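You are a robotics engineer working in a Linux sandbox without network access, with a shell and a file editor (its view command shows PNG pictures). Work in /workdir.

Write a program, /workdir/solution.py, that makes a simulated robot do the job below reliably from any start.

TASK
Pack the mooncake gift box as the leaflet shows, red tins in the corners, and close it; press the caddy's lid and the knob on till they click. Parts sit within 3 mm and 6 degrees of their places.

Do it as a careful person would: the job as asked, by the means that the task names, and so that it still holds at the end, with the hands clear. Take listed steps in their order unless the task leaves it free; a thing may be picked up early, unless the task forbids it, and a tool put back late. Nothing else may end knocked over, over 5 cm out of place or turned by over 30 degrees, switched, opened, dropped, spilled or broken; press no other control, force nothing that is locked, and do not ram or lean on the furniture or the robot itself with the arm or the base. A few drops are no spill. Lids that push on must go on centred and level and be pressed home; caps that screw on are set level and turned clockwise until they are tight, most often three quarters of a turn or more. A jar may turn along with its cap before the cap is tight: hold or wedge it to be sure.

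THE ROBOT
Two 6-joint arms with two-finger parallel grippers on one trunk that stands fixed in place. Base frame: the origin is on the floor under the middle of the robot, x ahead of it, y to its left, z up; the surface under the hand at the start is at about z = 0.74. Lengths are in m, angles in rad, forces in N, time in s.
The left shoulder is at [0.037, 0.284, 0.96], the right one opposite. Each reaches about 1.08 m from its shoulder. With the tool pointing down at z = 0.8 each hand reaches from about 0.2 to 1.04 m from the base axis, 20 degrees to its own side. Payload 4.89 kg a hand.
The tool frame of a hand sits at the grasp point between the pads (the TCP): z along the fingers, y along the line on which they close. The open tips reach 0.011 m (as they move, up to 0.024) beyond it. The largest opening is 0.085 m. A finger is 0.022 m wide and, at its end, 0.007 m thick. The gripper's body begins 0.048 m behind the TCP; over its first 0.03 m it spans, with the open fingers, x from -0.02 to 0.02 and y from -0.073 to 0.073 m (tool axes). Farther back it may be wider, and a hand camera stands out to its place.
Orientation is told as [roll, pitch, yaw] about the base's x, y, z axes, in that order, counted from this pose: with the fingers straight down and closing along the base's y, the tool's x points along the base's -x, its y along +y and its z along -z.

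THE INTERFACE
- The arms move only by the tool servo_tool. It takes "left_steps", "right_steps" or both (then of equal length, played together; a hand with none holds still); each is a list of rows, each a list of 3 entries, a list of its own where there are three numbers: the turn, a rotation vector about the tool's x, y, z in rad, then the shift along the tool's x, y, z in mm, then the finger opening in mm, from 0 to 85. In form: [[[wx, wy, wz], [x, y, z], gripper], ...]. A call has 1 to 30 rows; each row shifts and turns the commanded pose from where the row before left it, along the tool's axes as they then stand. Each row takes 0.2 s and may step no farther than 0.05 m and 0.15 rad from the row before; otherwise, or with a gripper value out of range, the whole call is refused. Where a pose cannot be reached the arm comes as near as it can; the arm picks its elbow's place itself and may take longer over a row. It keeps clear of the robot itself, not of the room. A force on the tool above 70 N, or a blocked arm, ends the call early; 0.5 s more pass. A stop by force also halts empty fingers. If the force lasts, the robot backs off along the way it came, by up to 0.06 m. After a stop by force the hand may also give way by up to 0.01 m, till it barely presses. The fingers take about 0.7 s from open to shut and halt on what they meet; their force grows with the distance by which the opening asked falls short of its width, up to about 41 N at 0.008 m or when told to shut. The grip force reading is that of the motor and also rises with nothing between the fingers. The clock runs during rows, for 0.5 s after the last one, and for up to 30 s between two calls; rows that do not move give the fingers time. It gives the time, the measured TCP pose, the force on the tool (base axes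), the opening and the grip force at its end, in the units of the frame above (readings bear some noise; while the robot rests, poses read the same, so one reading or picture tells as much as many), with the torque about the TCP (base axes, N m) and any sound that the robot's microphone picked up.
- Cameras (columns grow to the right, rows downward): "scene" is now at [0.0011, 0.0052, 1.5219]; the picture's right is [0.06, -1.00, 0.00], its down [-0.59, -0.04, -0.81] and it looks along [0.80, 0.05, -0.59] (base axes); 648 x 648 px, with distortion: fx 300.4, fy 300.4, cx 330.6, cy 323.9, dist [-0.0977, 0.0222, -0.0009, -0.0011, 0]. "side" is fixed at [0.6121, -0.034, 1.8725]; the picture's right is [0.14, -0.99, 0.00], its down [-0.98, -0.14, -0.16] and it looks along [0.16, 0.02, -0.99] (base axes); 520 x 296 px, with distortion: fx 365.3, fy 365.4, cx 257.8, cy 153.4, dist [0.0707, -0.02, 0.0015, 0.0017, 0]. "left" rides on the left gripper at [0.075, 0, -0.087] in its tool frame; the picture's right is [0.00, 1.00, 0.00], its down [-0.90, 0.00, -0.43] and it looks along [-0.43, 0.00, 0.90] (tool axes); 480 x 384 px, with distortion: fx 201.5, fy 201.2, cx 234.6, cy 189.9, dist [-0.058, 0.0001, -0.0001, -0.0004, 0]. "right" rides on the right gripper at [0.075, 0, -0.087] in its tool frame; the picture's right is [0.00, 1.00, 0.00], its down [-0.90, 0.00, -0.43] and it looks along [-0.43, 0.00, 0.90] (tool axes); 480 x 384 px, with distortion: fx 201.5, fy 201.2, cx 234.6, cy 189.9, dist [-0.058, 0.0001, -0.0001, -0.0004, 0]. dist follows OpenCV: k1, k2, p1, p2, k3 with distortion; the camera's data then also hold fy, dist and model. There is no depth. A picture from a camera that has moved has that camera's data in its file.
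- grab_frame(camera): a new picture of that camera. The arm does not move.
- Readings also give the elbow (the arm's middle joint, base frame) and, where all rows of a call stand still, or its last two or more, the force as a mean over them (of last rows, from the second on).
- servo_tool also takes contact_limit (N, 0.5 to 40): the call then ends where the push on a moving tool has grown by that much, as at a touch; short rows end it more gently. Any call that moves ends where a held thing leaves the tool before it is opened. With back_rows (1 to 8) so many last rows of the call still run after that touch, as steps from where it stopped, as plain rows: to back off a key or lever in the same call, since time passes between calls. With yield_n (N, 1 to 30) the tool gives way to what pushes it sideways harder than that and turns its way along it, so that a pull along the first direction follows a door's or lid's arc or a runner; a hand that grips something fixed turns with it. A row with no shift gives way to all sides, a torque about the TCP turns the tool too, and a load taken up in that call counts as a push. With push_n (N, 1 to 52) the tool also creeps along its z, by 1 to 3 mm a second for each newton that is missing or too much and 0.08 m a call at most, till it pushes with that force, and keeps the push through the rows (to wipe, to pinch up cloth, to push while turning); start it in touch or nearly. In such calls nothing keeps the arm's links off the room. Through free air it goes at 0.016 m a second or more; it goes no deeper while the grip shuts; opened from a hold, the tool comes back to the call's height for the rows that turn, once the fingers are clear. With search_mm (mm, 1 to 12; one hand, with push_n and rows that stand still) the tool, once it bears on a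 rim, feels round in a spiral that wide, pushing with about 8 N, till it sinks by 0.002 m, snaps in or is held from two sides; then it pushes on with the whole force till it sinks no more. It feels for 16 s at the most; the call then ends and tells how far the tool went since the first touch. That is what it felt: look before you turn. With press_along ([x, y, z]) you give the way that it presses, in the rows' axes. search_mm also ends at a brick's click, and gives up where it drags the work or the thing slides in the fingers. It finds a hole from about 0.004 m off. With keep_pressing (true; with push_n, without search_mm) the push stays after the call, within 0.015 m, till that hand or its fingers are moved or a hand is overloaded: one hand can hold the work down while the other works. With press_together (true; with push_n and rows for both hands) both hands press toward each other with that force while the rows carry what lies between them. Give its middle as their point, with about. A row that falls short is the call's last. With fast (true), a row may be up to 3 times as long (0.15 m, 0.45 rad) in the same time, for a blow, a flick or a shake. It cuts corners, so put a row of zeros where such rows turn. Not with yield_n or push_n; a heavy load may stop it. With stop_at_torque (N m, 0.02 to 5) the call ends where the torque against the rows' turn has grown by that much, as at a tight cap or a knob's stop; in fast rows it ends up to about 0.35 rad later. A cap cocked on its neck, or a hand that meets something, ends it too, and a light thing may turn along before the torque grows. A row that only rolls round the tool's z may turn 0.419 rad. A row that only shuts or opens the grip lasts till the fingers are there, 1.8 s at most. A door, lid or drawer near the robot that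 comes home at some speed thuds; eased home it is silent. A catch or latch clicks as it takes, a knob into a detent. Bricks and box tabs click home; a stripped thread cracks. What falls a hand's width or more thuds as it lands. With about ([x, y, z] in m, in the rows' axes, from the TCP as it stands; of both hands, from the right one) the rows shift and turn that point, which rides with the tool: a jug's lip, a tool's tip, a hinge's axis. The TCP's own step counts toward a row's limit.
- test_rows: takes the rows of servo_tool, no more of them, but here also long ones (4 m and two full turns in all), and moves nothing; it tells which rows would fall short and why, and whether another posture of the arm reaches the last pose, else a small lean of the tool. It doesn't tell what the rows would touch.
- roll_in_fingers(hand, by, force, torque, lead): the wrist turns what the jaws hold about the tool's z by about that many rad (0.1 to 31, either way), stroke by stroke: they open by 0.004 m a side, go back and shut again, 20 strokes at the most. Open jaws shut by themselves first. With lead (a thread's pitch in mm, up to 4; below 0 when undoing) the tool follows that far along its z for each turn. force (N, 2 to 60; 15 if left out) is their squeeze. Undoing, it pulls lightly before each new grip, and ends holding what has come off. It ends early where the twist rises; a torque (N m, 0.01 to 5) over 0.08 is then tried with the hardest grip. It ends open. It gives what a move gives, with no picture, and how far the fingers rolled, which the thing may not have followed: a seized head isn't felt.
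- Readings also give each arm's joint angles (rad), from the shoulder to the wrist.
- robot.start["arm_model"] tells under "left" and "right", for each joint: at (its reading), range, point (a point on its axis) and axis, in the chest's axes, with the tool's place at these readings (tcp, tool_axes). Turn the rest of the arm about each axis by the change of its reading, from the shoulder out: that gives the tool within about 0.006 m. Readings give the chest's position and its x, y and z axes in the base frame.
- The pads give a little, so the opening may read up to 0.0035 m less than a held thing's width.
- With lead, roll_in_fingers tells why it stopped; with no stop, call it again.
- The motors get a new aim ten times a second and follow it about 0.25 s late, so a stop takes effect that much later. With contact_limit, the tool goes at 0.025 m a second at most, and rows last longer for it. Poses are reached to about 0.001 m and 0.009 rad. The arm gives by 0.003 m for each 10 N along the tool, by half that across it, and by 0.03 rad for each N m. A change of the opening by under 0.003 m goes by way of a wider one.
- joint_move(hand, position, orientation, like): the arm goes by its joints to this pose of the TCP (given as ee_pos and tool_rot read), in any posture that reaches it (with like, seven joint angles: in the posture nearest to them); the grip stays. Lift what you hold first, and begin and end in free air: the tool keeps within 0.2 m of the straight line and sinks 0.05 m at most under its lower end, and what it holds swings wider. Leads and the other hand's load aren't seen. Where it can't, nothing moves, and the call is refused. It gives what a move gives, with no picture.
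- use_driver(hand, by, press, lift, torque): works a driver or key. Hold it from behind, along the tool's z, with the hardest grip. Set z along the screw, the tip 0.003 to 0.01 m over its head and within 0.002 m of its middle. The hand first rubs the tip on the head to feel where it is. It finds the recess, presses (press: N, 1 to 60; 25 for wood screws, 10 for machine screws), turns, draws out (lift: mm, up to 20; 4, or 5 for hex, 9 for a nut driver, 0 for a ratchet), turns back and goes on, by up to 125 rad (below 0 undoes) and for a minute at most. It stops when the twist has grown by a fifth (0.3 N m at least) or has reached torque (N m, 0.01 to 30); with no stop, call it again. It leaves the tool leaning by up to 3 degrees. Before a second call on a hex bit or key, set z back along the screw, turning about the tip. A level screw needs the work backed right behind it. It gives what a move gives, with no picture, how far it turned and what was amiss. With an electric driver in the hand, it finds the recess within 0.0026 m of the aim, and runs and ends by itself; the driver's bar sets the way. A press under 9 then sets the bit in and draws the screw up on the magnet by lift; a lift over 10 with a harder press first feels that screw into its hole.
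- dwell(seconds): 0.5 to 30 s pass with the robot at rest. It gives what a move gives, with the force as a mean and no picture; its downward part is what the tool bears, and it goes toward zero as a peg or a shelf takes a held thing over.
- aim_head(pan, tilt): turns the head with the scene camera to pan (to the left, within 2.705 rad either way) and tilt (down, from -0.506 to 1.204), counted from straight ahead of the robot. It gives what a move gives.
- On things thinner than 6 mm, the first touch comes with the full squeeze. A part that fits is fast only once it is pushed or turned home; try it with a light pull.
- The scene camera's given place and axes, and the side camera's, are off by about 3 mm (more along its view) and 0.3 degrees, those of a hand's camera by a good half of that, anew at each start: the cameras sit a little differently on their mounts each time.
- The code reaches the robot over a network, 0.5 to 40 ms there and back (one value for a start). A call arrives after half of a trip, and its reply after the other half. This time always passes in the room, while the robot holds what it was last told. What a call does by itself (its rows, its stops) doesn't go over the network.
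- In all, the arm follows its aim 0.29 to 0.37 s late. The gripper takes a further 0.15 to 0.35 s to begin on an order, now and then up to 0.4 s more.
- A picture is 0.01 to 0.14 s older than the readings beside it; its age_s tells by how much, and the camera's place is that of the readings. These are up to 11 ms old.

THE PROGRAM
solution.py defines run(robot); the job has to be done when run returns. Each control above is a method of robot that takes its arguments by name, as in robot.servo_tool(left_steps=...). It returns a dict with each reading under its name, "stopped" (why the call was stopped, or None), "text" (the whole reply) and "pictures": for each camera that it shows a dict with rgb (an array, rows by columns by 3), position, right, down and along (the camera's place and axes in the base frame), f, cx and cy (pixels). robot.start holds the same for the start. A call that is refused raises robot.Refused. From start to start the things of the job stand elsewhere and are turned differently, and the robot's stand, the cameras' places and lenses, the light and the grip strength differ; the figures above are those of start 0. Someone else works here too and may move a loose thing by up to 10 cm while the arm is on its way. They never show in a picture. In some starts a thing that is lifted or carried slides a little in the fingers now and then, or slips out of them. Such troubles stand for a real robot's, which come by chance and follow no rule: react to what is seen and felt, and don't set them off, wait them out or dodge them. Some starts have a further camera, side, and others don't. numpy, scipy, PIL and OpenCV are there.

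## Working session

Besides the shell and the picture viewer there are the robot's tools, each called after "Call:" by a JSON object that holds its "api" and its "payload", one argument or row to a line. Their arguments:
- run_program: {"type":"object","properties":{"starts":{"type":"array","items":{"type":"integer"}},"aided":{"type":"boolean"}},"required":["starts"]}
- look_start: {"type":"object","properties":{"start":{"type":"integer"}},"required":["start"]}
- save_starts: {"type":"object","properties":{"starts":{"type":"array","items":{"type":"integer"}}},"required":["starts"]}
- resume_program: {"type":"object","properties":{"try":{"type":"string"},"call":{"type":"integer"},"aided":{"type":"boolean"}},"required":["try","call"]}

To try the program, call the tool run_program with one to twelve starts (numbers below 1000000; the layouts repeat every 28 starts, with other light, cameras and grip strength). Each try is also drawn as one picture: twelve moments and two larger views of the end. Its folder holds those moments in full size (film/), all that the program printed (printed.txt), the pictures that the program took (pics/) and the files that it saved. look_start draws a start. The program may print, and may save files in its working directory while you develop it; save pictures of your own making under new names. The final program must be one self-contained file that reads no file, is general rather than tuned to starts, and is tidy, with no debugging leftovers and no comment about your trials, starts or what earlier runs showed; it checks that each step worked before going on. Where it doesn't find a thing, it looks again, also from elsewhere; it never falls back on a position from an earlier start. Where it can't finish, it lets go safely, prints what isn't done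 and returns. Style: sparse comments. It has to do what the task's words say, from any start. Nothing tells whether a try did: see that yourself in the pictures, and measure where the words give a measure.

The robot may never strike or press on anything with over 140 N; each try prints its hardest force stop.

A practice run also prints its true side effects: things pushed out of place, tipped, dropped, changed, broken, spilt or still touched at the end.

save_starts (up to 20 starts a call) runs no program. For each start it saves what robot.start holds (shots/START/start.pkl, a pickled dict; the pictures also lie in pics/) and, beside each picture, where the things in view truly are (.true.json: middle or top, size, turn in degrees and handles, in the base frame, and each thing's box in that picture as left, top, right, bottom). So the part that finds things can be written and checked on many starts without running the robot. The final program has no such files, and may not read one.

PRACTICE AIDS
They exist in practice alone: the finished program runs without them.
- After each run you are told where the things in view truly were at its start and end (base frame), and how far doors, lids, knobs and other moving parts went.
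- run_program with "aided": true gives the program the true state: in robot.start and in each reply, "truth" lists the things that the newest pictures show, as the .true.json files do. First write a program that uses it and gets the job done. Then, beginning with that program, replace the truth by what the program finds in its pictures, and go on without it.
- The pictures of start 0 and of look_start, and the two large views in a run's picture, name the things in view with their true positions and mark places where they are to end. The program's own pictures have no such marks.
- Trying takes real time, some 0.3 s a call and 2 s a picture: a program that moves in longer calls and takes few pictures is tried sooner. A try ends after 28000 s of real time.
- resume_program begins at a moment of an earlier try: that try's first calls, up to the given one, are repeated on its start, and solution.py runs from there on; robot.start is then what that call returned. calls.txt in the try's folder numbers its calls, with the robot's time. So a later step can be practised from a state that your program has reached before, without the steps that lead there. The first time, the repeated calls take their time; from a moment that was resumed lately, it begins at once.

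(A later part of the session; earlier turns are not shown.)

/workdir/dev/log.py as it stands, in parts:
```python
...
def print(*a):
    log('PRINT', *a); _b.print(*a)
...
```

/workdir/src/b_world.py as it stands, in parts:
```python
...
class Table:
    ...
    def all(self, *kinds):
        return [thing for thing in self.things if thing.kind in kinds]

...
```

Call:
{"api": "run_program", "payload": {
  "starts": [21,22,23,24,25,26,27]
}}

```text
start 21: the program ran to its end; ended at 801 s after 460 calls; force stops 0; side effects: none; picture: runs/051_start21/film.png
truly, at the start (base frame, m): 
truly, at the end (base frame, m): mooncake box base middle [0.869, -0.067, 0.758], turned 5.0 degrees; slotted card divider middle [0.867, -0.038, 0.761], turned -175.0 degrees; slotted card divider middle [0.872, -0.096, 0.761], turned -175.0 degrees; slotted card divider middle [0.899, -0.064, 0.761], turned -85.0 degrees; slotted card divider middle [0.841, -0.07, 0.761], turned -85.0 degrees; lotus mooncake tin middle [0.818, -0.128, 0.769], turned -68.0 degrees; lotus mooncake tin middle [0.921, -0.005, 0.769], turned 11.0 degrees; lotus mooncake tin middle [0.931, -0.119, 0.769], turned 6.0 degrees; lotus mooncake tin middle [0.807, -0.016, 0.769], turned 67.0 degrees; bean mooncake tin middle [0.864, -0.011, 0.769], turned 27.0 degrees; bean mooncake tin middle [0.874, -0.124, 0.769], turned -7.0 degrees; bean mooncake tin middle [0.813, -0.073, 0.769], turned 139.0 degrees; bean mooncake tin middle [0.925, -0.061, 0.769], turned 2.0 degrees; tea caddy middle [0.869, -0.068, 0.767], turned -17.0 degrees; mooncake box lid middle [0.869, -0.066, 0.775], turned -85.0 degrees; tea caddy lid middle [0.869, -0.068, 0.785], turned 141.0 degrees
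Setback: the fingers missed the red tin.
Setback: the fingers missed the red tin.
Setback: the red tin had to be brought within reach first.
The box is packed and closed.

start 22: the program ran to its end; ended at 735 s after 432 calls; force stops 0; side effects: none; picture: runs/051_start22/film.png
truly, at the start (base frame, m): mooncake box base middle [0.885, 0.04, 0.758], turned 3.0 degrees; slotted card divider middle [0.734, -0.171, 0.759], turned -102.0 degrees; slotted card divider middle [0.769, -0.178, 0.759], turned -102.0 degrees; slotted card divider middle [0.805, -0.185, 0.759], turned -102.0 degrees; slotted card divider middle [0.84, -0.192, 0.759], turned -102.0 degrees; lotus mooncake tin middle [0.915, -0.149, 0.762], turned -177.0 degrees; lotus mooncake tin middle [0.864, -0.344, 0.762], turned 107.0 degrees; lotus mooncake tin middle [1.072, -0.246, 0.762], turned 171.0 degrees; lotus mooncake tin middle [0.947, -0.352, 0.762], turned 93.0 degrees; bean mooncake tin middle [0.785, -0.464, 0.762], turned -87.0 degrees; bean mooncake tin middle [0.922, -0.239, 0.762], turned -60.0 degrees; bean mooncake tin middle [0.732, -0.033, 0.762], turned -77.0 degrees; bean mooncake tin middle [0.972, -0.455, 0.762], turned -1.0 degrees; tea caddy middle [0.713, 0.071, 0.76], turned -73.0 degrees; mooncake box lid middle [0.897, 0.414, 0.771], turned -61.0 degrees; tea caddy lid middle [0.77, 0.211, 0.746], turned -72.0 degrees
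truly, at the end (base frame, m): mooncake box base middle [0.882, 0.04, 0.758], turned 4.0 degrees; slotted card divider middle [0.881, 0.069, 0.761], turned 4.0 degrees; slotted card divider middle [0.884, 0.011, 0.761], turned -176.0 degrees; slotted card divider middle [0.912, 0.042, 0.761], turned -86.0 degrees; slotted card divider middle [0.854, 0.038, 0.761], turned -86.0 degrees; lotus mooncake tin middle [0.942, -0.014, 0.769], turned -170.0 degrees; lotus mooncake tin middle [0.829, -0.021, 0.769], turned 140.0 degrees; lotus mooncake tin middle [0.935, 0.1, 0.769], turned -174.0 degrees; lotus mooncake tin middle [0.821, 0.093, 0.769], turned 128.0 degrees; bean mooncake tin middle [0.826, 0.036, 0.769], turned -21.0 degrees; bean mooncake tin middle [0.878, 0.097, 0.769], turned -43.0 degrees; bean mooncake tin middle [0.939, 0.044, 0.769], turned -100.0 degrees; bean mooncake tin middle [0.885, -0.017, 0.769], turned 16.0 degrees; tea caddy middle [0.882, 0.04, 0.767], turned -84.0 degrees; mooncake box lid middle [0.881, 0.039, 0.775], turned -86.0 degrees; tea caddy lid middle [0.882, 0.04, 0.785], turned -97.0 degrees
Setback: the fingers missed the blue tin.
Setback: the blue tin has moved.
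The box is packed and closed.

start 23: the program ran to its end; ended at 735 s after 427 calls; force stops 0; side effects: none; picture: runs/051_start23/film.png
truly, at the start (base frame, m): 
truly, at the end (base frame, m): mooncake box base middle [0.828, 0.049, 0.758], turned -90.0 degrees; slotted card divider middle [0.828, 0.078, 0.761], turned 0.0 degrees; slotted card divider middle [0.829, 0.02, 0.761], turned -180.0 degrees; slotted card divider middle [0.858, 0.049, 0.761], turned -90.0 degrees; slotted card divider middle [0.799, 0.05, 0.761], turned -90.0 degrees; lotus mooncake tin middle [0.884, 0.106, 0.769], turned -131.0 degrees; lotus mooncake tin middle [0.771, -0.009, 0.769], turned 162.0 degrees; lotus mooncake tin middle [0.885, -0.008, 0.769], turned 13.0 degrees; lotus mooncake tin middle [0.771, 0.105, 0.769], turned 4.0 degrees; bean mooncake tin middle [0.771, 0.048, 0.769], turned 53.0 degrees; bean mooncake tin middle [0.828, 0.106, 0.769], turned -177.0 degrees; bean mooncake tin middle [0.828, -0.008, 0.769], turned -59.0 degrees; bean mooncake tin middle [0.884, 0.05, 0.769], turned -33.0 degrees; tea caddy middle [0.828, 0.049, 0.767], turned 128.0 degrees; mooncake box lid middle [0.827, 0.048, 0.775], turned -90.0 degrees; tea caddy lid middle [0.828, 0.049, 0.785], turned -176.0 degrees
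The box is packed and closed.

start 24: the program ran to its end; ended at 723 s after 440 calls; force stops 0; side effects: none; picture: runs/051_start24/film.png
truly, at the start (base frame, m): 
truly, at the end (base frame, m): mooncake box base middle [0.849, 0.097, 0.758], turned 117.0 degrees; slotted card divider middle [0.836, 0.122, 0.761], turned 28.0 degrees; slotted card divider middle [0.863, 0.071, 0.761], turned 28.0 degrees; slotted card divider middle [0.875, 0.11, 0.761], turned -62.0 degrees; slotted card divider middle [0.824, 0.083, 0.761], turned -63.0 degrees; lotus mooncake tin middle [0.925, 0.072, 0.769], turned 10.0 degrees; lotus mooncake tin middle [0.874, 0.173, 0.769], turned -75.0 degrees; lotus mooncake tin middle [0.771, 0.121, 0.769], turned -118.0 degrees; lotus mooncake tin middle [0.824, 0.02, 0.769], turned -154.0 degrees; bean mooncake tin middle [0.899, 0.124, 0.769], turned -6.0 degrees; bean mooncake tin middle [0.875, 0.045, 0.769], turned -54.0 degrees; bean mooncake tin middle [0.823, 0.148, 0.769], turned -178.0 degrees; bean mooncake tin middle [0.799, 0.07, 0.769], turned -30.0 degrees; tea caddy middle [0.849, 0.097, 0.767], turned -49.0 degrees; mooncake box lid middle [0.848, 0.098, 0.775], turned -63.0 degrees; brass lid knob middle [0.848, 0.098, 0.809], turned 84.0 degrees
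Setback: the red tin had to be brought within reach first.
The box is packed and closed.

start 25: the program ran to its end; ended at 738 s after 437 calls; force stops 0; side effects: none; picture: runs/051_start25/film.png
truly, at the start (base frame, m): 
truly, at the end (base frame, m): mooncake box base middle [0.846, 0.166, 0.758], turned -88.0 degrees; slotted card divider middle [0.845, 0.196, 0.761], turned 2.0 degrees; slotted card divider middle [0.847, 0.138, 0.761], turned 2.0 degrees; slotted card divider middle [0.875, 0.167, 0.761], turned -88.0 degrees; slotted card divider middle [0.817, 0.166, 0.761], turned -88.0 degrees; lotus mooncake tin middle [0.904, 0.112, 0.769], turned 176.0 degrees; lotus mooncake tin middle [0.787, 0.22, 0.769], turned -128.0 degrees; lotus mooncake tin middle [0.901, 0.226, 0.769], turned -35.0 degrees; lotus mooncake tin middle [0.792, 0.107, 0.769], turned -53.0 degrees; bean mooncake tin middle [0.789, 0.165, 0.769], turned -36.0 degrees; bean mooncake tin middle [0.849, 0.111, 0.769], turned 13.0 degrees; bean mooncake tin middle [0.844, 0.223, 0.769], turned 131.0 degrees; bean mooncake tin middle [0.902, 0.169, 0.769], turned -139.0 degrees; tea caddy middle [0.847, 0.165, 0.767], turned 38.0 degrees; mooncake box lid middle [0.846, 0.165, 0.775], turned 92.0 degrees; tea caddy lid middle [0.847, 0.165, 0.785], turned 21.0 degrees
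The box is packed and closed.

start 26: the program ran to its end; ended at 709 s after 413 calls; force stops 0; side effects: none; picture: runs/051_start26/film.png
truly, at the start (base frame, m): 
truly, at the end (base frame, m): mooncake box base middle [0.839, 0.079, 0.758], turned -103.0 degrees; slotted card divider middle [0.846, 0.107, 0.761], turned -13.0 degrees; slotted card divider middle [0.833, 0.051, 0.761], turned -13.0 degrees; slotted card divider middle [0.868, 0.073, 0.761], turned -103.0 degrees; slotted card divider middle [0.811, 0.086, 0.761], turned -103.0 degrees; lotus mooncake tin middle [0.907, 0.123, 0.769], turned -88.0 degrees; lotus mooncake tin middle [0.883, 0.011, 0.769], turned -53.0 degrees; lotus mooncake tin middle [0.772, 0.036, 0.769], turned 59.0 degrees; lotus mooncake tin middle [0.796, 0.146, 0.769], turned 28.0 degrees; bean mooncake tin middle [0.851, 0.134, 0.769], turned -74.0 degrees; bean mooncake tin middle [0.827, 0.023, 0.769], turned -155.0 degrees; bean mooncake tin middle [0.784, 0.09, 0.769], turned -60.0 degrees; bean mooncake tin middle [0.895, 0.066, 0.769], turned -106.0 degrees; tea caddy middle [0.839, 0.08, 0.767], turned -128.0 degrees; mooncake box lid middle [0.838, 0.079, 0.775], turned -103.0 degrees; brass lid knob middle [0.838, 0.079, 0.809], turned 97.0 degrees
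The box is packed and closed.

start 27: the program ran to its end; ended at 808 s after 455 calls; force stops 0; side effects: none; picture: runs/051_start27/film.png
truly, at the start (base frame, m): mooncake box base middle [0.825, -0.074, 0.758], turned -91.0 degrees; slotted card divider middle [0.706, -0.317, 0.759], turned -71.0 degrees; slotted card divider middle [0.74, -0.305, 0.759], turned -71.0 degrees; slotted card divider middle [0.774, -0.293, 0.759], turned -71.0 degrees; slotted card divider middle [0.808, -0.281, 0.759], turned -71.0 degrees; lotus mooncake tin middle [0.737, 0.084, 0.762], turned 101.0 degrees; lotus mooncake tin middle [1.028, -0.435, 0.762], turned -179.0 degrees; lotus mooncake tin middle [0.806, -0.476, 0.762], turned 47.0 degrees; lotus mooncake tin middle [0.91, -0.514, 0.762], turned 174.0 degrees; bean mooncake tin middle [0.95, -0.238, 0.762], turned -144.0 degrees; bean mooncake tin middle [1.105, -0.316, 0.762], turned 102.0 degrees; bean mooncake tin middle [0.974, 0.04, 0.762], turned 6.0 degrees; bean mooncake tin middle [0.89, -0.408, 0.762], turned -92.0 degrees; tea caddy middle [0.664, -0.147, 0.76], turned -157.0 degrees; mooncake box lid middle [0.889, 0.195, 0.771], turned 2.0 degrees; tea caddy lid middle [0.714, 0.17, 0.746], turned 126.0 degrees
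truly, at the end (base frame, m): mooncake box base middle [0.822, -0.076, 0.758], turned -91.0 degrees; slotted card divider middle [0.823, -0.047, 0.761], turned -1.0 degrees; slotted card divider middle [0.821, -0.105, 0.761], turned -1.0 degrees; slotted card divider middle [0.851, -0.076, 0.761], turned 89.0 degrees; slotted card divider middle [0.793, -0.074, 0.761], turned 89.0 degrees; lotus mooncake tin middle [0.767, -0.018, 0.769], turned 102.0 degrees; lotus mooncake tin middle [0.879, -0.02, 0.769], turned -150.0 degrees; lotus mooncake tin middle [0.764, -0.132, 0.769], turned 74.0 degrees; lotus mooncake tin middle [0.877, -0.134, 0.769], turned -174.0 degrees; bean mooncake tin middle [0.821, -0.133, 0.769], turned -144.0 degrees; bean mooncake tin middle [0.765, -0.074, 0.769], turned 112.0 degrees; bean mooncake tin middle [0.823, -0.017, 0.769], turned -1.0 degrees; bean mooncake tin middle [0.879, -0.076, 0.769], turned -40.0 degrees; tea caddy middle [0.821, -0.075, 0.767], turned -144.0 degrees; mooncake box lid middle [0.822, -0.075, 0.775], turned -1.0 degrees; tea caddy lid middle [0.821, -0.075, 0.785], turned 103.0 degrees
Setback: the divider slipped out of the fingers.
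Setback: the blue tin had to be brought within reach first.
The box is packed and closed.
```

```bash
cd /workdir && ls runs/051_start27 runs/051_start27/film && cat > dev/fin.py <<'E'
import numpy as np,sys
def check(name,box,cards,red,blue,tea,lid):
    bx,by,a=box; a=np.radians(a); R=np.array([[np.cos(a),-np.sin(a)],[np.sin(a),np.cos(a)]])
    loc=lambda p:(np.array(p[:2])-[bx,by])@R
    cell=lambda p:tuple(np.round(loc(p)/57).astype(int)); off=lambda p:np.linalg.norm(loc(p)-57*np.array(cell(p)))
    c=[np.linalg.norm(loc(p)-28.5*np.round(loc(p)/28.5)) for p in cards]
    ang=[abs((p[2]-box[2]+45)%90-45) for p in cards+[lid]]
    ok=all(abs(x)+abs(y)==2 for x,y in map(cell,red)) and all(abs(x)+abs(y)==1 for x,y in map(cell,blue)) and len(set(map(cell,red+blue+[tea])))==9
    print(name,'cells ok',ok,'cards %.1f tins %.1f tea %.1f lid %.1f angle %d'%(max(c),max(map(off,red+blue)),off(tea),off(lid),max(ang)))
E
python - <<'E'
exec(open('/workdir/dev/fin.py').read())
check(21,(869,-67,5),[(867,-38,-175),(872,-96,-175),(899,-64,-85),(841,-70,-85)],[(818,-128),(921,-5),(931,-119),(807,-16)],[(864,-11),(874,-124),(813,-73),(925,-61)],(869,-68),(869,-66,-85))
check(22,(882,40,4),[(881,69,4),(884,11,-176),(912,42,-86),(854,38,-86)],[(942,-14),(829,-21),(935,100),(821,93)],[(826,36),(878,97),(939,44),(885,-17)],(882,40),(881,39,-86))
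check(23,(828,49,-90),[(828,78,0),(829,20,-180),(858,49,-90),(799,50,-90)],[(884,106),(771,-9),(885,-8),(771,105)],[(771,48),(828,106),(828,-8),(884,50)],(828,49),(827,48,-90))
check(24,(849,97,117),[(836,122,28),(863,71,28),(875,110,-62),(824,83,-63)],[(925,72),(874,173),(771,121),(824,20)],[(899,124),(875,45),(823,148),(799,70)],(849,97),(848,98,-63))
check(25,(846,166,-88),[(845,196,2),(847,138,2),(875,167,-88),(817,166,-88)],[(904,112),(787,220),(901,226),(792,107)],[(789,165),(849,111),(844,223),(902,169)],(847,165),(846,165,92))
check(26,(839,79,-103),[(846,107,-13),(833,51,-13),(868,73,-103),(811,86,-103)],[(907,123),(883,11),(772,36),(796,146)],[(851,134),(827,23),(784,90),(895,66)],(839,80),(838,79,-103))
check(27,(822,-76,-91),[(823,-47,-1),(821,-105,-1),(851,-76,89),(793,-74,89)],[(767,-18),(879,-20),(764,-132),(877,-134)],[(821,-133),(765,-74),(823,-17),(879,-76)],(821,-75),(822,-75,-1))
E
```

```text
runs/051_start27:
calls.txt
film
film.png
pics
printed.txt
solution.py

runs/051_start27/film:
00_0s.png
01_27s.png
02_75s.png
03_104s.png
04_146s.png
05_180s.png
06_266s.png
07_332s.png
08_458s.png
09_569s.png
10_747s.png
11_808s.png
21 cells ok True cards 1.7 tins 1.3 tea 1.0 lid 1.0 angle 0
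22 cells ok True cards 1.6 tins 1.4 tea 0.0 lid 1.4 angle 0
23 cells ok True cards 1.5 tins 1.4 tea 0.0 lid 1.4 angle 0
24 cells ok True cards 1.2 tins 1.6 tea 0.0 lid 1.4 angle 1
25 cells ok True cards 1.5 tins 2.2 tea 1.4 lid 1.0 angle 0
26 cells ok True cards 1.3 tins 1.9 tea 1.0 lid 1.0 angle 0
27 cells ok True cards 1.6 tins 2.0 tea 1.4 lid 1.0 angle 0
```

View /workdir/runs/051_start27/film.png

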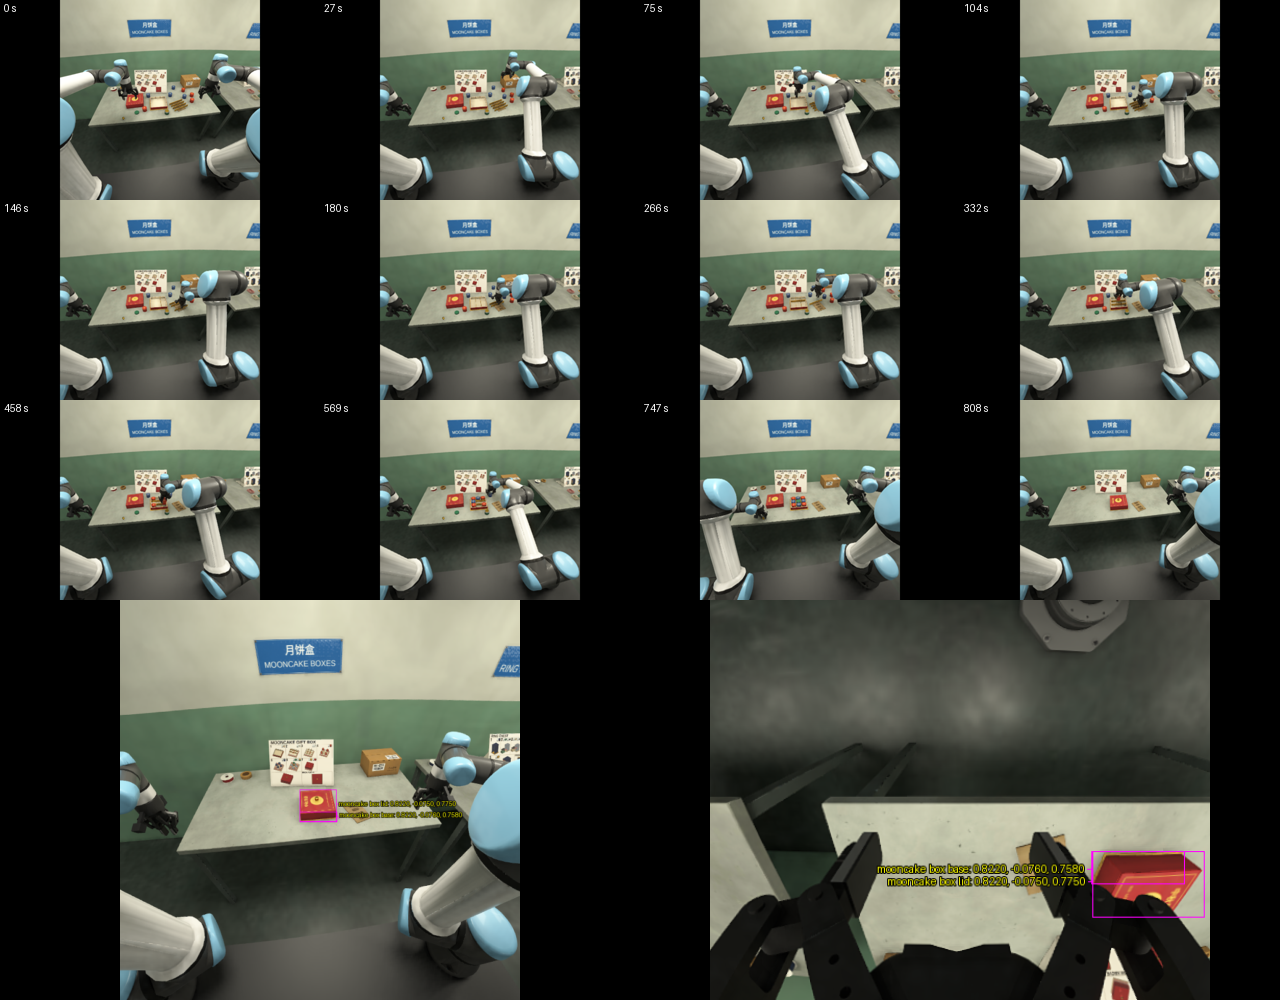

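Call:
{"api": "run_program", "payload": {
  "starts": [70,71,72,73,74,75,76,77,78,80,82,83]
}}

```text
start 70: the program ran to its end; ended at 719 s after 436 calls; force stops 0; side effects: none; picture: runs/052_start70/film.png
truly, at the start (base frame, m): 
truly, at the end (base frame, m): mooncake box base middle [0.846, 0.063, 0.758], turned -97.0 degrees; slotted card divider middle [0.85, 0.092, 0.761], turned -7.0 degrees; slotted card divider middle [0.843, 0.034, 0.761], turned -7.0 degrees; slotted card divider middle [0.876, 0.059, 0.761], turned -97.0 degrees; slotted card divider middle [0.818, 0.067, 0.761], turned -97.0 degrees; lotus mooncake tin middle [0.797, 0.126, 0.769], turned -7.0 degrees; lotus mooncake tin middle [0.896, -0.001, 0.769], turned -106.0 degrees; lotus mooncake tin middle [0.783, 0.013, 0.769], turned -88.0 degrees; lotus mooncake tin middle [0.909, 0.112, 0.769], turned -61.0 degrees; bean mooncake tin middle [0.79, 0.07, 0.769], turned 8.0 degrees; bean mooncake tin middle [0.84, 0.006, 0.769], turned -129.0 degrees; bean mooncake tin middle [0.853, 0.119, 0.769], turned -75.0 degrees; bean mooncake tin middle [0.902, 0.056, 0.769], turned -64.0 degrees; tea caddy middle [0.847, 0.063, 0.767], turned 14.0 degrees; mooncake box lid middle [0.847, 0.064, 0.775], turned 173.0 degrees; tea caddy lid middle [0.847, 0.063, 0.785], turned -150.0 degrees
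Setback: the knob doesn't click.
Setback: the box lid has moved.
The box is packed and closed.

start 71: the program ran to its end; ended at 734 s after 414 calls; force stops 0; side effects: none; picture: runs/052_start71/film.png
truly, at the start (base frame, m): mooncake box base middle [0.895, 0.074, 0.758], turned -12.0 degrees; slotted card divider middle [0.685, -0.274, 0.759], turned -83.0 degrees; slotted card divider middle [0.72, -0.27, 0.759], turned -83.0 degrees; slotted card divider middle [0.756, -0.266, 0.759], turned -83.0 degrees; slotted card divider middle [0.792, -0.261, 0.759], turned -83.0 degrees; lotus mooncake tin middle [0.664, -0.037, 0.762], turned 86.0 degrees; lotus mooncake tin middle [0.73, -0.417, 0.762], turned 62.0 degrees; lotus mooncake tin middle [0.942, -0.154, 0.762], turned -35.0 degrees; lotus mooncake tin middle [0.892, -0.333, 0.762], turned 57.0 degrees; bean mooncake tin middle [1.057, -0.353, 0.762], turned -142.0 degrees; bean mooncake tin middle [0.886, -0.418, 0.762], turned 134.0 degrees; bean mooncake tin middle [0.856, -0.154, 0.762], turned 177.0 degrees; bean mooncake tin middle [0.875, -0.515, 0.762], turned 138.0 degrees; tea caddy middle [0.686, 0.23, 0.76], turned 18.0 degrees; mooncake box lid middle [0.86, 0.368, 0.771], turned -158.0 degrees; tea caddy lid middle [0.7, 0.062, 0.746], turned 84.0 degrees
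truly, at the end (base frame, m): mooncake box base middle [0.894, 0.07, 0.758], turned -11.0 degrees; slotted card divider middle [0.9, 0.099, 0.761], turned -11.0 degrees; slotted card divider middle [0.889, 0.042, 0.761], turned -11.0 degrees; slotted card divider middle [0.923, 0.066, 0.761], turned -101.0 degrees; slotted card divider middle [0.866, 0.077, 0.761], turned -101.0 degrees; lotus mooncake tin middle [0.96, 0.115, 0.769], turned 107.0 degrees; lotus mooncake tin middle [0.938, 0.004, 0.769], turned 82.0 degrees; lotus mooncake tin middle [0.849, 0.137, 0.769], turned -14.0 degrees; lotus mooncake tin middle [0.827, 0.025, 0.769], turned 92.0 degrees; bean mooncake tin middle [0.905, 0.126, 0.769], turned -122.0 degrees; bean mooncake tin middle [0.883, 0.015, 0.769], turned 154.0 degrees; bean mooncake tin middle [0.95, 0.061, 0.769], turned 136.0 degrees; bean mooncake tin middle [0.839, 0.082, 0.769], turned -176.0 degrees; tea caddy middle [0.894, 0.071, 0.767], turned -21.0 degrees; mooncake box lid middle [0.895, 0.07, 0.775], turned 169.0 degrees; tea caddy lid middle [0.894, 0.071, 0.785], turned 59.0 degrees
Setback: the closed caddy slipped out of the fingers.
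The box is packed and closed.

start 72: the program ran to its end; ended at 798 s after 453 calls; force stops 0; side effects: none; picture: runs/052_start72/film.png
truly, at the start (base frame, m): 
truly, at the end (base frame, m): mooncake box base middle [0.843, 0.201, 0.758], turned -119.0 degrees; slotted card divider middle [0.857, 0.227, 0.761], turned -29.0 degrees; slotted card divider middle [0.829, 0.176, 0.761], turned -29.0 degrees; slotted card divider middle [0.868, 0.187, 0.761], turned 61.0 degrees; slotted card divider middle [0.818, 0.215, 0.761], turned 61.0 degrees; lotus mooncake tin middle [0.821, 0.279, 0.769], turned -59.0 degrees; lotus mooncake tin middle [0.765, 0.179, 0.769], turned -99.0 degrees; lotus mooncake tin middle [0.864, 0.123, 0.769], turned 10.0 degrees; lotus mooncake tin middle [0.919, 0.223, 0.769], turned 103.0 degrees; bean mooncake tin middle [0.891, 0.173, 0.769], turned -141.0 degrees; bean mooncake tin middle [0.793, 0.229, 0.769], turned 19.0 degrees; bean mooncake tin middle [0.869, 0.251, 0.769], turned 127.0 degrees; bean mooncake tin middle [0.815, 0.151, 0.769], turned -136.0 degrees; tea caddy middle [0.842, 0.201, 0.767], turned -89.0 degrees; mooncake box lid middle [0.843, 0.2, 0.775], turned 61.0 degrees; tea caddy lid middle [0.842, 0.201, 0.785], turned -45.0 degrees
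Setback: the blue tin slipped out of the fingers.
Setback: the fingers missed the blue tin.
Setback: the blue tin had to be brought within reach first.
The box is packed and closed.

start 73: the program ran to its end; ended at 387 s after 212 calls; force stops 0; side effects: none; picture: runs/052_start73/film.png
truly, at the start (base frame, m): mooncake box base middle [0.871, 0.08, 0.758], turned -39.0 degrees; slotted card divider middle [0.649, -0.197, 0.759], turned -95.0 degrees; slotted card divider middle [0.685, -0.2, 0.759], turned -95.0 degrees; slotted card divider middle [0.72, -0.203, 0.759], turned -95.0 degrees; slotted card divider middle [0.756, -0.206, 0.759], turned -95.0 degrees; lotus mooncake tin middle [0.945, -0.191, 0.762], turned 42.0 degrees; lotus mooncake tin middle [1.063, -0.275, 0.762], turned 107.0 degrees; lotus mooncake tin middle [0.841, -0.327, 0.762], turned -109.0 degrees; lotus mooncake tin middle [0.73, -0.366, 0.762], turned 20.0 degrees; bean mooncake tin middle [0.899, -0.41, 0.762], turned 128.0 degrees; bean mooncake tin middle [0.843, -0.209, 0.762], turned -158.0 degrees; bean mooncake tin middle [0.949, -0.104, 0.762], turned -84.0 degrees; bean mooncake tin middle [0.956, -0.285, 0.762], turned -104.0 degrees; tea caddy middle [0.659, 0.159, 0.76], turned 162.0 degrees; mooncake box lid middle [0.889, 0.367, 0.771], turned -175.0 degrees; tea caddy lid middle [0.722, 0.33, 0.746], turned -158.0 degrees
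truly, at the end (base frame, m): mooncake box base middle [0.871, 0.08, 0.758], turned -39.0 degrees; slotted card divider middle [0.649, -0.197, 0.759], turned -95.0 degrees; slotted card divider middle [0.685, -0.2, 0.759], turned -95.0 degrees; slotted card divider middle [0.72, -0.203, 0.759], turned -95.0 degrees; slotted card divider middle [0.756, -0.206, 0.759], turned -95.0 degrees; lotus mooncake tin middle [0.945, -0.191, 0.762], turned 42.0 degrees; lotus mooncake tin middle [1.063, -0.275, 0.762], turned 107.0 degrees; lotus mooncake tin middle [0.841, -0.327, 0.762], turned -109.0 degrees; lotus mooncake tin middle [0.73, -0.366, 0.762], turned 20.0 degrees; bean mooncake tin middle [0.899, -0.41, 0.762], turned 128.0 degrees; bean mooncake tin middle [0.843, -0.209, 0.762], turned -158.0 degrees; bean mooncake tin middle [0.949, -0.104, 0.762], turned -84.0 degrees; bean mooncake tin middle [0.956, -0.285, 0.762], turned -104.0 degrees; tea caddy middle [0.659, 0.159, 0.76], turned 162.0 degrees; mooncake box lid middle [0.889, 0.367, 0.771], turned -175.0 degrees; tea caddy lid middle [0.722, 0.33, 0.746], turned -158.0 degrees
Setback: the box has moved.
Setback: the box has moved.
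Setback: the box has moved.
Setback: the box has moved.
Setback: the box has moved.
Setback: the box has moved.
Setback: the box has moved.
Not done: left camera, right camera, divider 1, divider 2, divider 3, divider 4, red tin 1, red tin 2, red tin 3, red tin 4, blue tin 1, blue tin 2, blue tin 3, blue tin 4, caddy's lid, closed caddy, knob, last check, box lid.

start 74: the program ran to its end; ended at 698 s after 414 calls; force stops 0; side effects: none; picture: runs/052_start74/film.png
truly, at the start (base frame, m): mooncake box base middle [0.83, 0.025, 0.758], turned -96.0 degrees; slotted card divider middle [0.72, -0.216, 0.759], turned -106.0 degrees; slotted card divider middle [0.754, -0.226, 0.759], turned -106.0 degrees; slotted card divider middle [0.789, -0.236, 0.759], turned -106.0 degrees; slotted card divider middle [0.823, -0.246, 0.759], turned -106.0 degrees; lotus mooncake tin middle [1.086, -0.256, 0.762], turned -108.0 degrees; lotus mooncake tin middle [0.929, -0.504, 0.762], turned 102.0 degrees; lotus mooncake tin middle [0.917, -0.282, 0.762], turned -65.0 degrees; lotus mooncake tin middle [0.805, -0.444, 0.762], turned -144.0 degrees; bean mooncake tin middle [0.666, -0.054, 0.762], turned -8.0 degrees; bean mooncake tin middle [0.727, -0.39, 0.762], turned 96.0 degrees; bean mooncake tin middle [0.978, -0.133, 0.762], turned 7.0 degrees; bean mooncake tin middle [1.02, -0.338, 0.762], turned 78.0 degrees; tea caddy middle [0.677, 0.132, 0.76], turned 179.0 degrees; mooncake box lid middle [0.882, 0.309, 0.771], turned 78.0 degrees; tea caddy lid middle [0.653, 0.331, 0.746], turned -116.0 degrees
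truly, at the end (base frame, m): mooncake box base middle [0.826, 0.023, 0.758], turned -96.0 degrees; slotted card divider middle [0.829, 0.052, 0.761], turned 174.0 degrees; slotted card divider middle [0.823, -0.006, 0.761], turned 174.0 degrees; slotted card divider middle [0.855, 0.021, 0.761], turned -96.0 degrees; slotted card divider middle [0.797, 0.026, 0.761], turned -96.0 degrees; lotus mooncake tin middle [0.888, 0.074, 0.769], turned -97.0 degrees; lotus mooncake tin middle [0.763, -0.027, 0.769], turned 124.0 degrees; lotus mooncake tin middle [0.774, 0.086, 0.769], turned -42.0 degrees; lotus mooncake tin middle [0.877, -0.038, 0.769], turned -120.0 degrees; bean mooncake tin middle [0.831, 0.08, 0.769], turned 17.0 degrees; bean mooncake tin middle [0.77, 0.029, 0.769], turned 153.0 degrees; bean mooncake tin middle [0.882, 0.018, 0.769], turned 45.0 degrees; bean mooncake tin middle [0.82, -0.034, 0.769], turned 105.0 degrees; tea caddy middle [0.826, 0.024, 0.767], turned 173.0 degrees; mooncake box lid middle [0.825, 0.023, 0.775], turned 84.0 degrees; tea caddy lid middle [0.826, 0.024, 0.785], turned -136.0 degrees
The box is packed and closed.

start 75: the program ran to its end; ended at 789 s after 457 calls; force stops 0; side effects: none; picture: runs/052_start75/film.png
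truly, at the start (base frame, m): 
truly, at the end (base frame, m): mooncake box base middle [0.865, 0.044, 0.758], turned -177.0 degrees; slotted card divider middle [0.864, 0.073, 0.761], turned 3.0 degrees; slotted card divider middle [0.867, 0.015, 0.761], turned 3.0 degrees; slotted card divider middle [0.895, 0.046, 0.761], turned -86.0 degrees; slotted card divider middle [0.836, 0.042, 0.761], turned -87.0 degrees; lotus mooncake tin middle [0.925, -0.01, 0.769], turned 94.0 degrees; lotus mooncake tin middle [0.812, -0.017, 0.769], turned -175.0 degrees; lotus mooncake tin middle [0.919, 0.105, 0.769], turned 6.0 degrees; lotus mooncake tin middle [0.804, 0.097, 0.769], turned -48.0 degrees; bean mooncake tin middle [0.921, 0.047, 0.769], turned -18.0 degrees; bean mooncake tin middle [0.861, 0.1, 0.769], turned 153.0 degrees; bean mooncake tin middle [0.809, 0.04, 0.769], turned 170.0 degrees; bean mooncake tin middle [0.868, -0.013, 0.769], turned -30.0 degrees; tea caddy middle [0.865, 0.043, 0.767], turned -56.0 degrees; mooncake box lid middle [0.865, 0.045, 0.775], turned 3.0 degrees; tea caddy lid middle [0.865, 0.043, 0.785], turned -20.0 degrees
Setback: the red tin has moved.
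Setback: the blue tin had to be brought within reach first.
The box is packed and closed.

start 76: the program ran to its end; ended at 745 s after 437 calls; force stops 0; side effects: none; picture: runs/052_start76/film.png
truly, at the start (base frame, m): mooncake box base middle [0.829, 0.042, 0.758], turned -85.0 degrees; slotted card divider middle [0.686, -0.2, 0.759], turned -82.0 degrees; slotted card divider middle [0.722, -0.195, 0.759], turned -82.0 degrees; slotted card divider middle [0.757, -0.19, 0.759], turned -82.0 degrees; slotted card divider middle [0.793, -0.186, 0.759], turned -82.0 degrees; lotus mooncake tin middle [0.65, 0.161, 0.762], turned -71.0 degrees; lotus mooncake tin middle [0.95, -0.177, 0.762], turned -96.0 degrees; lotus mooncake tin middle [1.027, -0.22, 0.762], turned -123.0 degrees; lotus mooncake tin middle [0.736, -0.452, 0.762], turned -4.0 degrees; bean mooncake tin middle [0.981, 0.012, 0.762], turned -179.0 degrees; bean mooncake tin middle [0.662, -0.358, 0.762], turned -39.0 degrees; bean mooncake tin middle [0.869, -0.159, 0.762], turned -162.0 degrees; bean mooncake tin middle [0.975, -0.382, 0.762], turned 110.0 degrees; tea caddy middle [0.662, -0.053, 0.76], turned 53.0 degrees; mooncake box lid middle [0.834, 0.275, 0.771], turned 0.0 degrees; tea caddy lid middle [0.757, 0.451, 0.746], turned -9.0 degrees
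truly, at the end (base frame, m): mooncake box base middle [0.829, 0.039, 0.758], turned -85.0 degrees; slotted card divider middle [0.826, 0.068, 0.761], turned 5.0 degrees; slotted card divider middle [0.831, 0.01, 0.761], turned -175.0 degrees; slotted card divider middle [0.858, 0.042, 0.761], turned -85.0 degrees; slotted card divider middle [0.799, 0.037, 0.761], turned -85.0 degrees; lotus mooncake tin middle [0.88, 0.101, 0.769], turned -69.0 degrees; lotus mooncake tin middle [0.767, 0.091, 0.769], turned -77.0 degrees; lotus mooncake tin middle [0.889, -0.013, 0.769], turned -116.0 degrees; bean mooncake tin middle [0.885, 0.046, 0.769], turned 153.0 degrees; bean mooncake tin middle [0.833, -0.018, 0.769], turned -5.0 degrees; bean mooncake tin middle [0.771, 0.035, 0.769], turned -111.0 degrees; bean mooncake tin middle [0.824, 0.095, 0.769], turned 146.0 degrees; tea caddy middle [0.828, 0.04, 0.767], turned 59.0 degrees; mooncake box lid middle [0.83, 0.04, 0.775], turned 5.0 degrees; tea caddy lid middle [0.828, 0.04, 0.785], turned -48.0 degrees; brass lid knob middle [0.83, 0.04, 0.809], turned -41.0 degrees
Setback: the fingers missed the red tin.
Setback: the red tin has moved.
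The box is packed and closed.

start 77: the program ran to its end; ended at 749 s after 432 calls; force stops 0; side effects: none; picture: runs/052_start77/film.png
truly, at the start (base frame, m): 
truly, at the end (base frame, m): mooncake box base middle [0.869, -0.071, 0.758], turned 4.0 degrees; slotted card divider middle [0.867, -0.042, 0.761], turned -176.0 degrees; slotted card divider middle [0.871, -0.1, 0.761], turned -176.0 degrees; slotted card divider middle [0.898, -0.069, 0.761], turned -86.0 degrees; slotted card divider middle [0.84, -0.073, 0.761], turned -86.0 degrees; lotus mooncake tin middle [0.815, -0.132, 0.769], turned 137.0 degrees; lotus mooncake tin middle [0.921, -0.011, 0.769], turned 11.0 degrees; lotus mooncake tin middle [0.93, -0.124, 0.769], turned 6.0 degrees; lotus mooncake tin middle [0.806, -0.02, 0.769], turned 66.0 degrees; bean mooncake tin middle [0.864, -0.014, 0.769], turned 27.0 degrees; bean mooncake tin middle [0.872, -0.128, 0.769], turned -9.0 degrees; bean mooncake tin middle [0.812, -0.075, 0.769], turned 138.0 degrees; bean mooncake tin middle [0.925, -0.067, 0.769], turned 1.0 degrees; tea caddy middle [0.868, -0.072, 0.767], turned -17.0 degrees; mooncake box lid middle [0.869, -0.072, 0.775], turned -86.0 degrees; tea caddy lid middle [0.868, -0.072, 0.785], turned 126.0 degrees
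Setback: the red tin had to be brought within reach first.
The box is packed and closed.

start 78: the program ran to its end; ended at 756 s after 446 calls; force stops 0; side effects: none; picture: runs/052_start78/film.png
truly, at the start (base frame, m): mooncake box base middle [0.885, 0.04, 0.758], turned 3.0 degrees; slotted card divider middle [0.734, -0.171, 0.759], turned -102.0 degrees; slotted card divider middle [0.769, -0.178, 0.759], turned -102.0 degrees; slotted card divider middle [0.805, -0.186, 0.759], turned -102.0 degrees; slotted card divider middle [0.84, -0.193, 0.759], turned -102.0 degrees; lotus mooncake tin middle [0.915, -0.149, 0.762], turned -177.0 degrees; lotus mooncake tin middle [0.864, -0.344, 0.762], turned 107.0 degrees; lotus mooncake tin middle [1.072, -0.246, 0.762], turned 170.0 degrees; lotus mooncake tin middle [0.947, -0.352, 0.762], turned 93.0 degrees; bean mooncake tin middle [0.785, -0.464, 0.762], turned -87.0 degrees; bean mooncake tin middle [0.922, -0.239, 0.762], turned -60.0 degrees; bean mooncake tin middle [0.732, -0.033, 0.762], turned -77.0 degrees; bean mooncake tin middle [0.971, -0.455, 0.762], turned -1.0 degrees; tea caddy middle [0.713, 0.071, 0.76], turned -73.0 degrees; mooncake box lid middle [0.898, 0.414, 0.771], turned -61.0 degrees; tea caddy lid middle [0.77, 0.211, 0.746], turned -72.0 degrees
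truly, at the end (base frame, m): mooncake box base middle [0.882, 0.037, 0.758], turned 3.0 degrees; slotted card divider middle [0.88, 0.066, 0.761], turned 3.0 degrees; lotus mooncake tin middle [0.942, -0.017, 0.769], turned -170.0 degrees; lotus mooncake tin middle [0.828, -0.023, 0.769], turned 140.0 degrees; lotus mooncake tin middle [0.935, 0.098, 0.769], turned -175.0 degrees; lotus mooncake tin middle [0.821, 0.09, 0.769], turned 128.0 degrees; bean mooncake tin middle [0.885, -0.02, 0.769], turned -52.0 degrees; bean mooncake tin middle [0.825, 0.034, 0.769], turned -17.0 degrees; bean mooncake tin middle [0.938, 0.041, 0.769], turned -101.0 degrees; bean mooncake tin middle [0.878, 0.093, 0.769], turned 32.0 degrees; tea caddy middle [0.882, 0.038, 0.767], turned -85.0 degrees; mooncake box lid middle [0.882, 0.038, 0.775], turned -87.0 degrees; tea caddy lid middle [0.882, 0.038, 0.785], turned -99.0 degrees; brass lid knob middle [0.882, 0.038, 0.809], turned 143.0 degrees
Setback: the fingers missed the blue tin.
Setback: the blue tin has moved.
The box is packed and closed.

start 80: the program ran to its end; ended at 832 s after 471 calls; force stops 0; side effects: none; picture: runs/052_start80/film.png
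truly, at the start (base frame, m): 
truly, at the end (base frame, m): mooncake box base middle [0.848, 0.097, 0.758], turned 118.0 degrees; slotted card divider middle [0.835, 0.122, 0.761], turned 28.0 degrees; slotted card divider middle [0.862, 0.071, 0.761], turned 28.0 degrees; slotted card divider middle [0.874, 0.109, 0.761], turned -62.0 degrees; slotted card divider middle [0.823, 0.083, 0.761], turned -62.0 degrees; lotus mooncake tin middle [0.925, 0.072, 0.769], turned 11.0 degrees; lotus mooncake tin middle [0.871, 0.173, 0.769], turned -74.0 degrees; lotus mooncake tin middle [0.771, 0.12, 0.769], turned -117.0 degrees; lotus mooncake tin middle [0.824, 0.02, 0.769], turned -154.0 degrees; bean mooncake tin middle [0.898, 0.123, 0.769], turned -5.0 degrees; bean mooncake tin middle [0.874, 0.046, 0.769], turned -53.0 degrees; bean mooncake tin middle [0.821, 0.146, 0.769], turned -179.0 degrees; bean mooncake tin middle [0.798, 0.069, 0.769], turned -30.0 degrees; tea caddy middle [0.848, 0.097, 0.767], turned -49.0 degrees; mooncake box lid middle [0.849, 0.098, 0.775], turned -62.0 degrees; tea caddy lid middle [0.848, 0.097, 0.785], turned -124.0 degrees
Setback: the red tin had to be brought within reach first.
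Setback: the blue tin slipped out of the fingers.
The box is packed and closed.

start 82: the program ran to its end; ended at 742 s after 439 calls; force stops 0; side effects: none; picture: runs/052_start82/film.png
truly, at the start (base frame, m): 
truly, at the end (base frame, m): mooncake box base middle [0.841, 0.077, 0.758], turned -102.0 degrees; slotted card divider middle [0.847, 0.106, 0.761], turned -12.0 degrees; slotted card divider middle [0.835, 0.049, 0.761], turned -12.0 degrees; slotted card divider middle [0.869, 0.071, 0.761], turned -102.0 degrees; slotted card divider middle [0.813, 0.083, 0.761], turned -102.0 degrees; lotus mooncake tin middle [0.908, 0.122, 0.769], turned -108.0 degrees; lotus mooncake tin middle [0.796, 0.145, 0.769], turned -52.0 degrees; lotus mooncake tin middle [0.774, 0.033, 0.769], turned 60.0 degrees; lotus mooncake tin middle [0.885, 0.01, 0.769], turned 29.0 degrees; bean mooncake tin middle [0.852, 0.133, 0.769], turned -89.0 degrees; bean mooncake tin middle [0.785, 0.088, 0.769], turned -123.0 degrees; bean mooncake tin middle [0.829, 0.021, 0.769], turned -88.0 degrees; bean mooncake tin middle [0.896, 0.065, 0.769], turned -105.0 degrees; tea caddy middle [0.841, 0.078, 0.767], turned -127.0 degrees; mooncake box lid middle [0.841, 0.077, 0.775], turned -102.0 degrees; tea caddy lid middle [0.841, 0.078, 0.785], turned -32.0 degrees
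The box is packed and closed.

start 83: the program ran to its end; ended at 817 s after 469 calls; force stops 0; side effects: none; picture: runs/052_start83/film.png
truly, at the start (base frame, m): mooncake box base middle [0.825, -0.074, 0.758], turned -91.0 degrees; slotted card divider middle [0.706, -0.317, 0.759], turned -71.0 degrees; slotted card divider middle [0.74, -0.305, 0.759], turned -71.0 degrees; slotted card divider middle [0.774, -0.293, 0.759], turned -71.0 degrees; slotted card divider middle [0.808, -0.281, 0.759], turned -71.0 degrees; lotus mooncake tin middle [0.737, 0.084, 0.762], turned 101.0 degrees; lotus mooncake tin middle [1.028, -0.435, 0.762], turned -179.0 degrees; lotus mooncake tin middle [0.806, -0.476, 0.762], turned 47.0 degrees; lotus mooncake tin middle [0.91, -0.514, 0.762], turned 174.0 degrees; bean mooncake tin middle [0.95, -0.238, 0.762], turned -144.0 degrees; bean mooncake tin middle [1.105, -0.316, 0.762], turned 102.0 degrees; bean mooncake tin middle [0.974, 0.04, 0.762], turned 6.0 degrees; bean mooncake tin middle [0.89, -0.408, 0.762], turned -92.0 degrees; tea caddy middle [0.664, -0.147, 0.76], turned -157.0 degrees; mooncake box lid middle [0.889, 0.195, 0.771], turned 2.0 degrees; tea caddy lid middle [0.714, 0.17, 0.746], turned 126.0 degrees
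truly, at the end (base frame, m): mooncake box base middle [0.825, -0.076, 0.758], turned -92.0 degrees; slotted card divider middle [0.826, -0.047, 0.761], turned -2.0 degrees; slotted card divider middle [0.824, -0.105, 0.761], turned -2.0 degrees; slotted card divider middle [0.853, -0.077, 0.761], turned 88.0 degrees; slotted card divider middle [0.796, -0.076, 0.761], turned 88.0 degrees; lotus mooncake tin middle [0.769, -0.018, 0.769], turned 103.0 degrees; lotus mooncake tin middle [0.883, -0.021, 0.769], turned -150.0 degrees; lotus mooncake tin middle [0.766, -0.131, 0.769], turned 74.0 degrees; lotus mooncake tin middle [0.879, -0.134, 0.769], turned -175.0 degrees; bean mooncake tin middle [0.823, -0.133, 0.769], turned -145.0 degrees; bean mooncake tin middle [0.768, -0.075, 0.769], turned 114.0 degrees; bean mooncake tin middle [0.825, -0.019, 0.769], turned 4.0 degrees; bean mooncake tin middle [0.882, -0.078, 0.769], turned -34.0 degrees; tea caddy middle [0.825, -0.075, 0.767], turned -144.0 degrees; mooncake box lid middle [0.824, -0.077, 0.775], turned -2.0 degrees; tea caddy lid middle [0.825, -0.075, 0.785], turned 109.0 degrees
Setback: the red tin slipped out of the fingers.
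Setback: the blue tin had to be brought within reach first.
The box is packed and closed.
```

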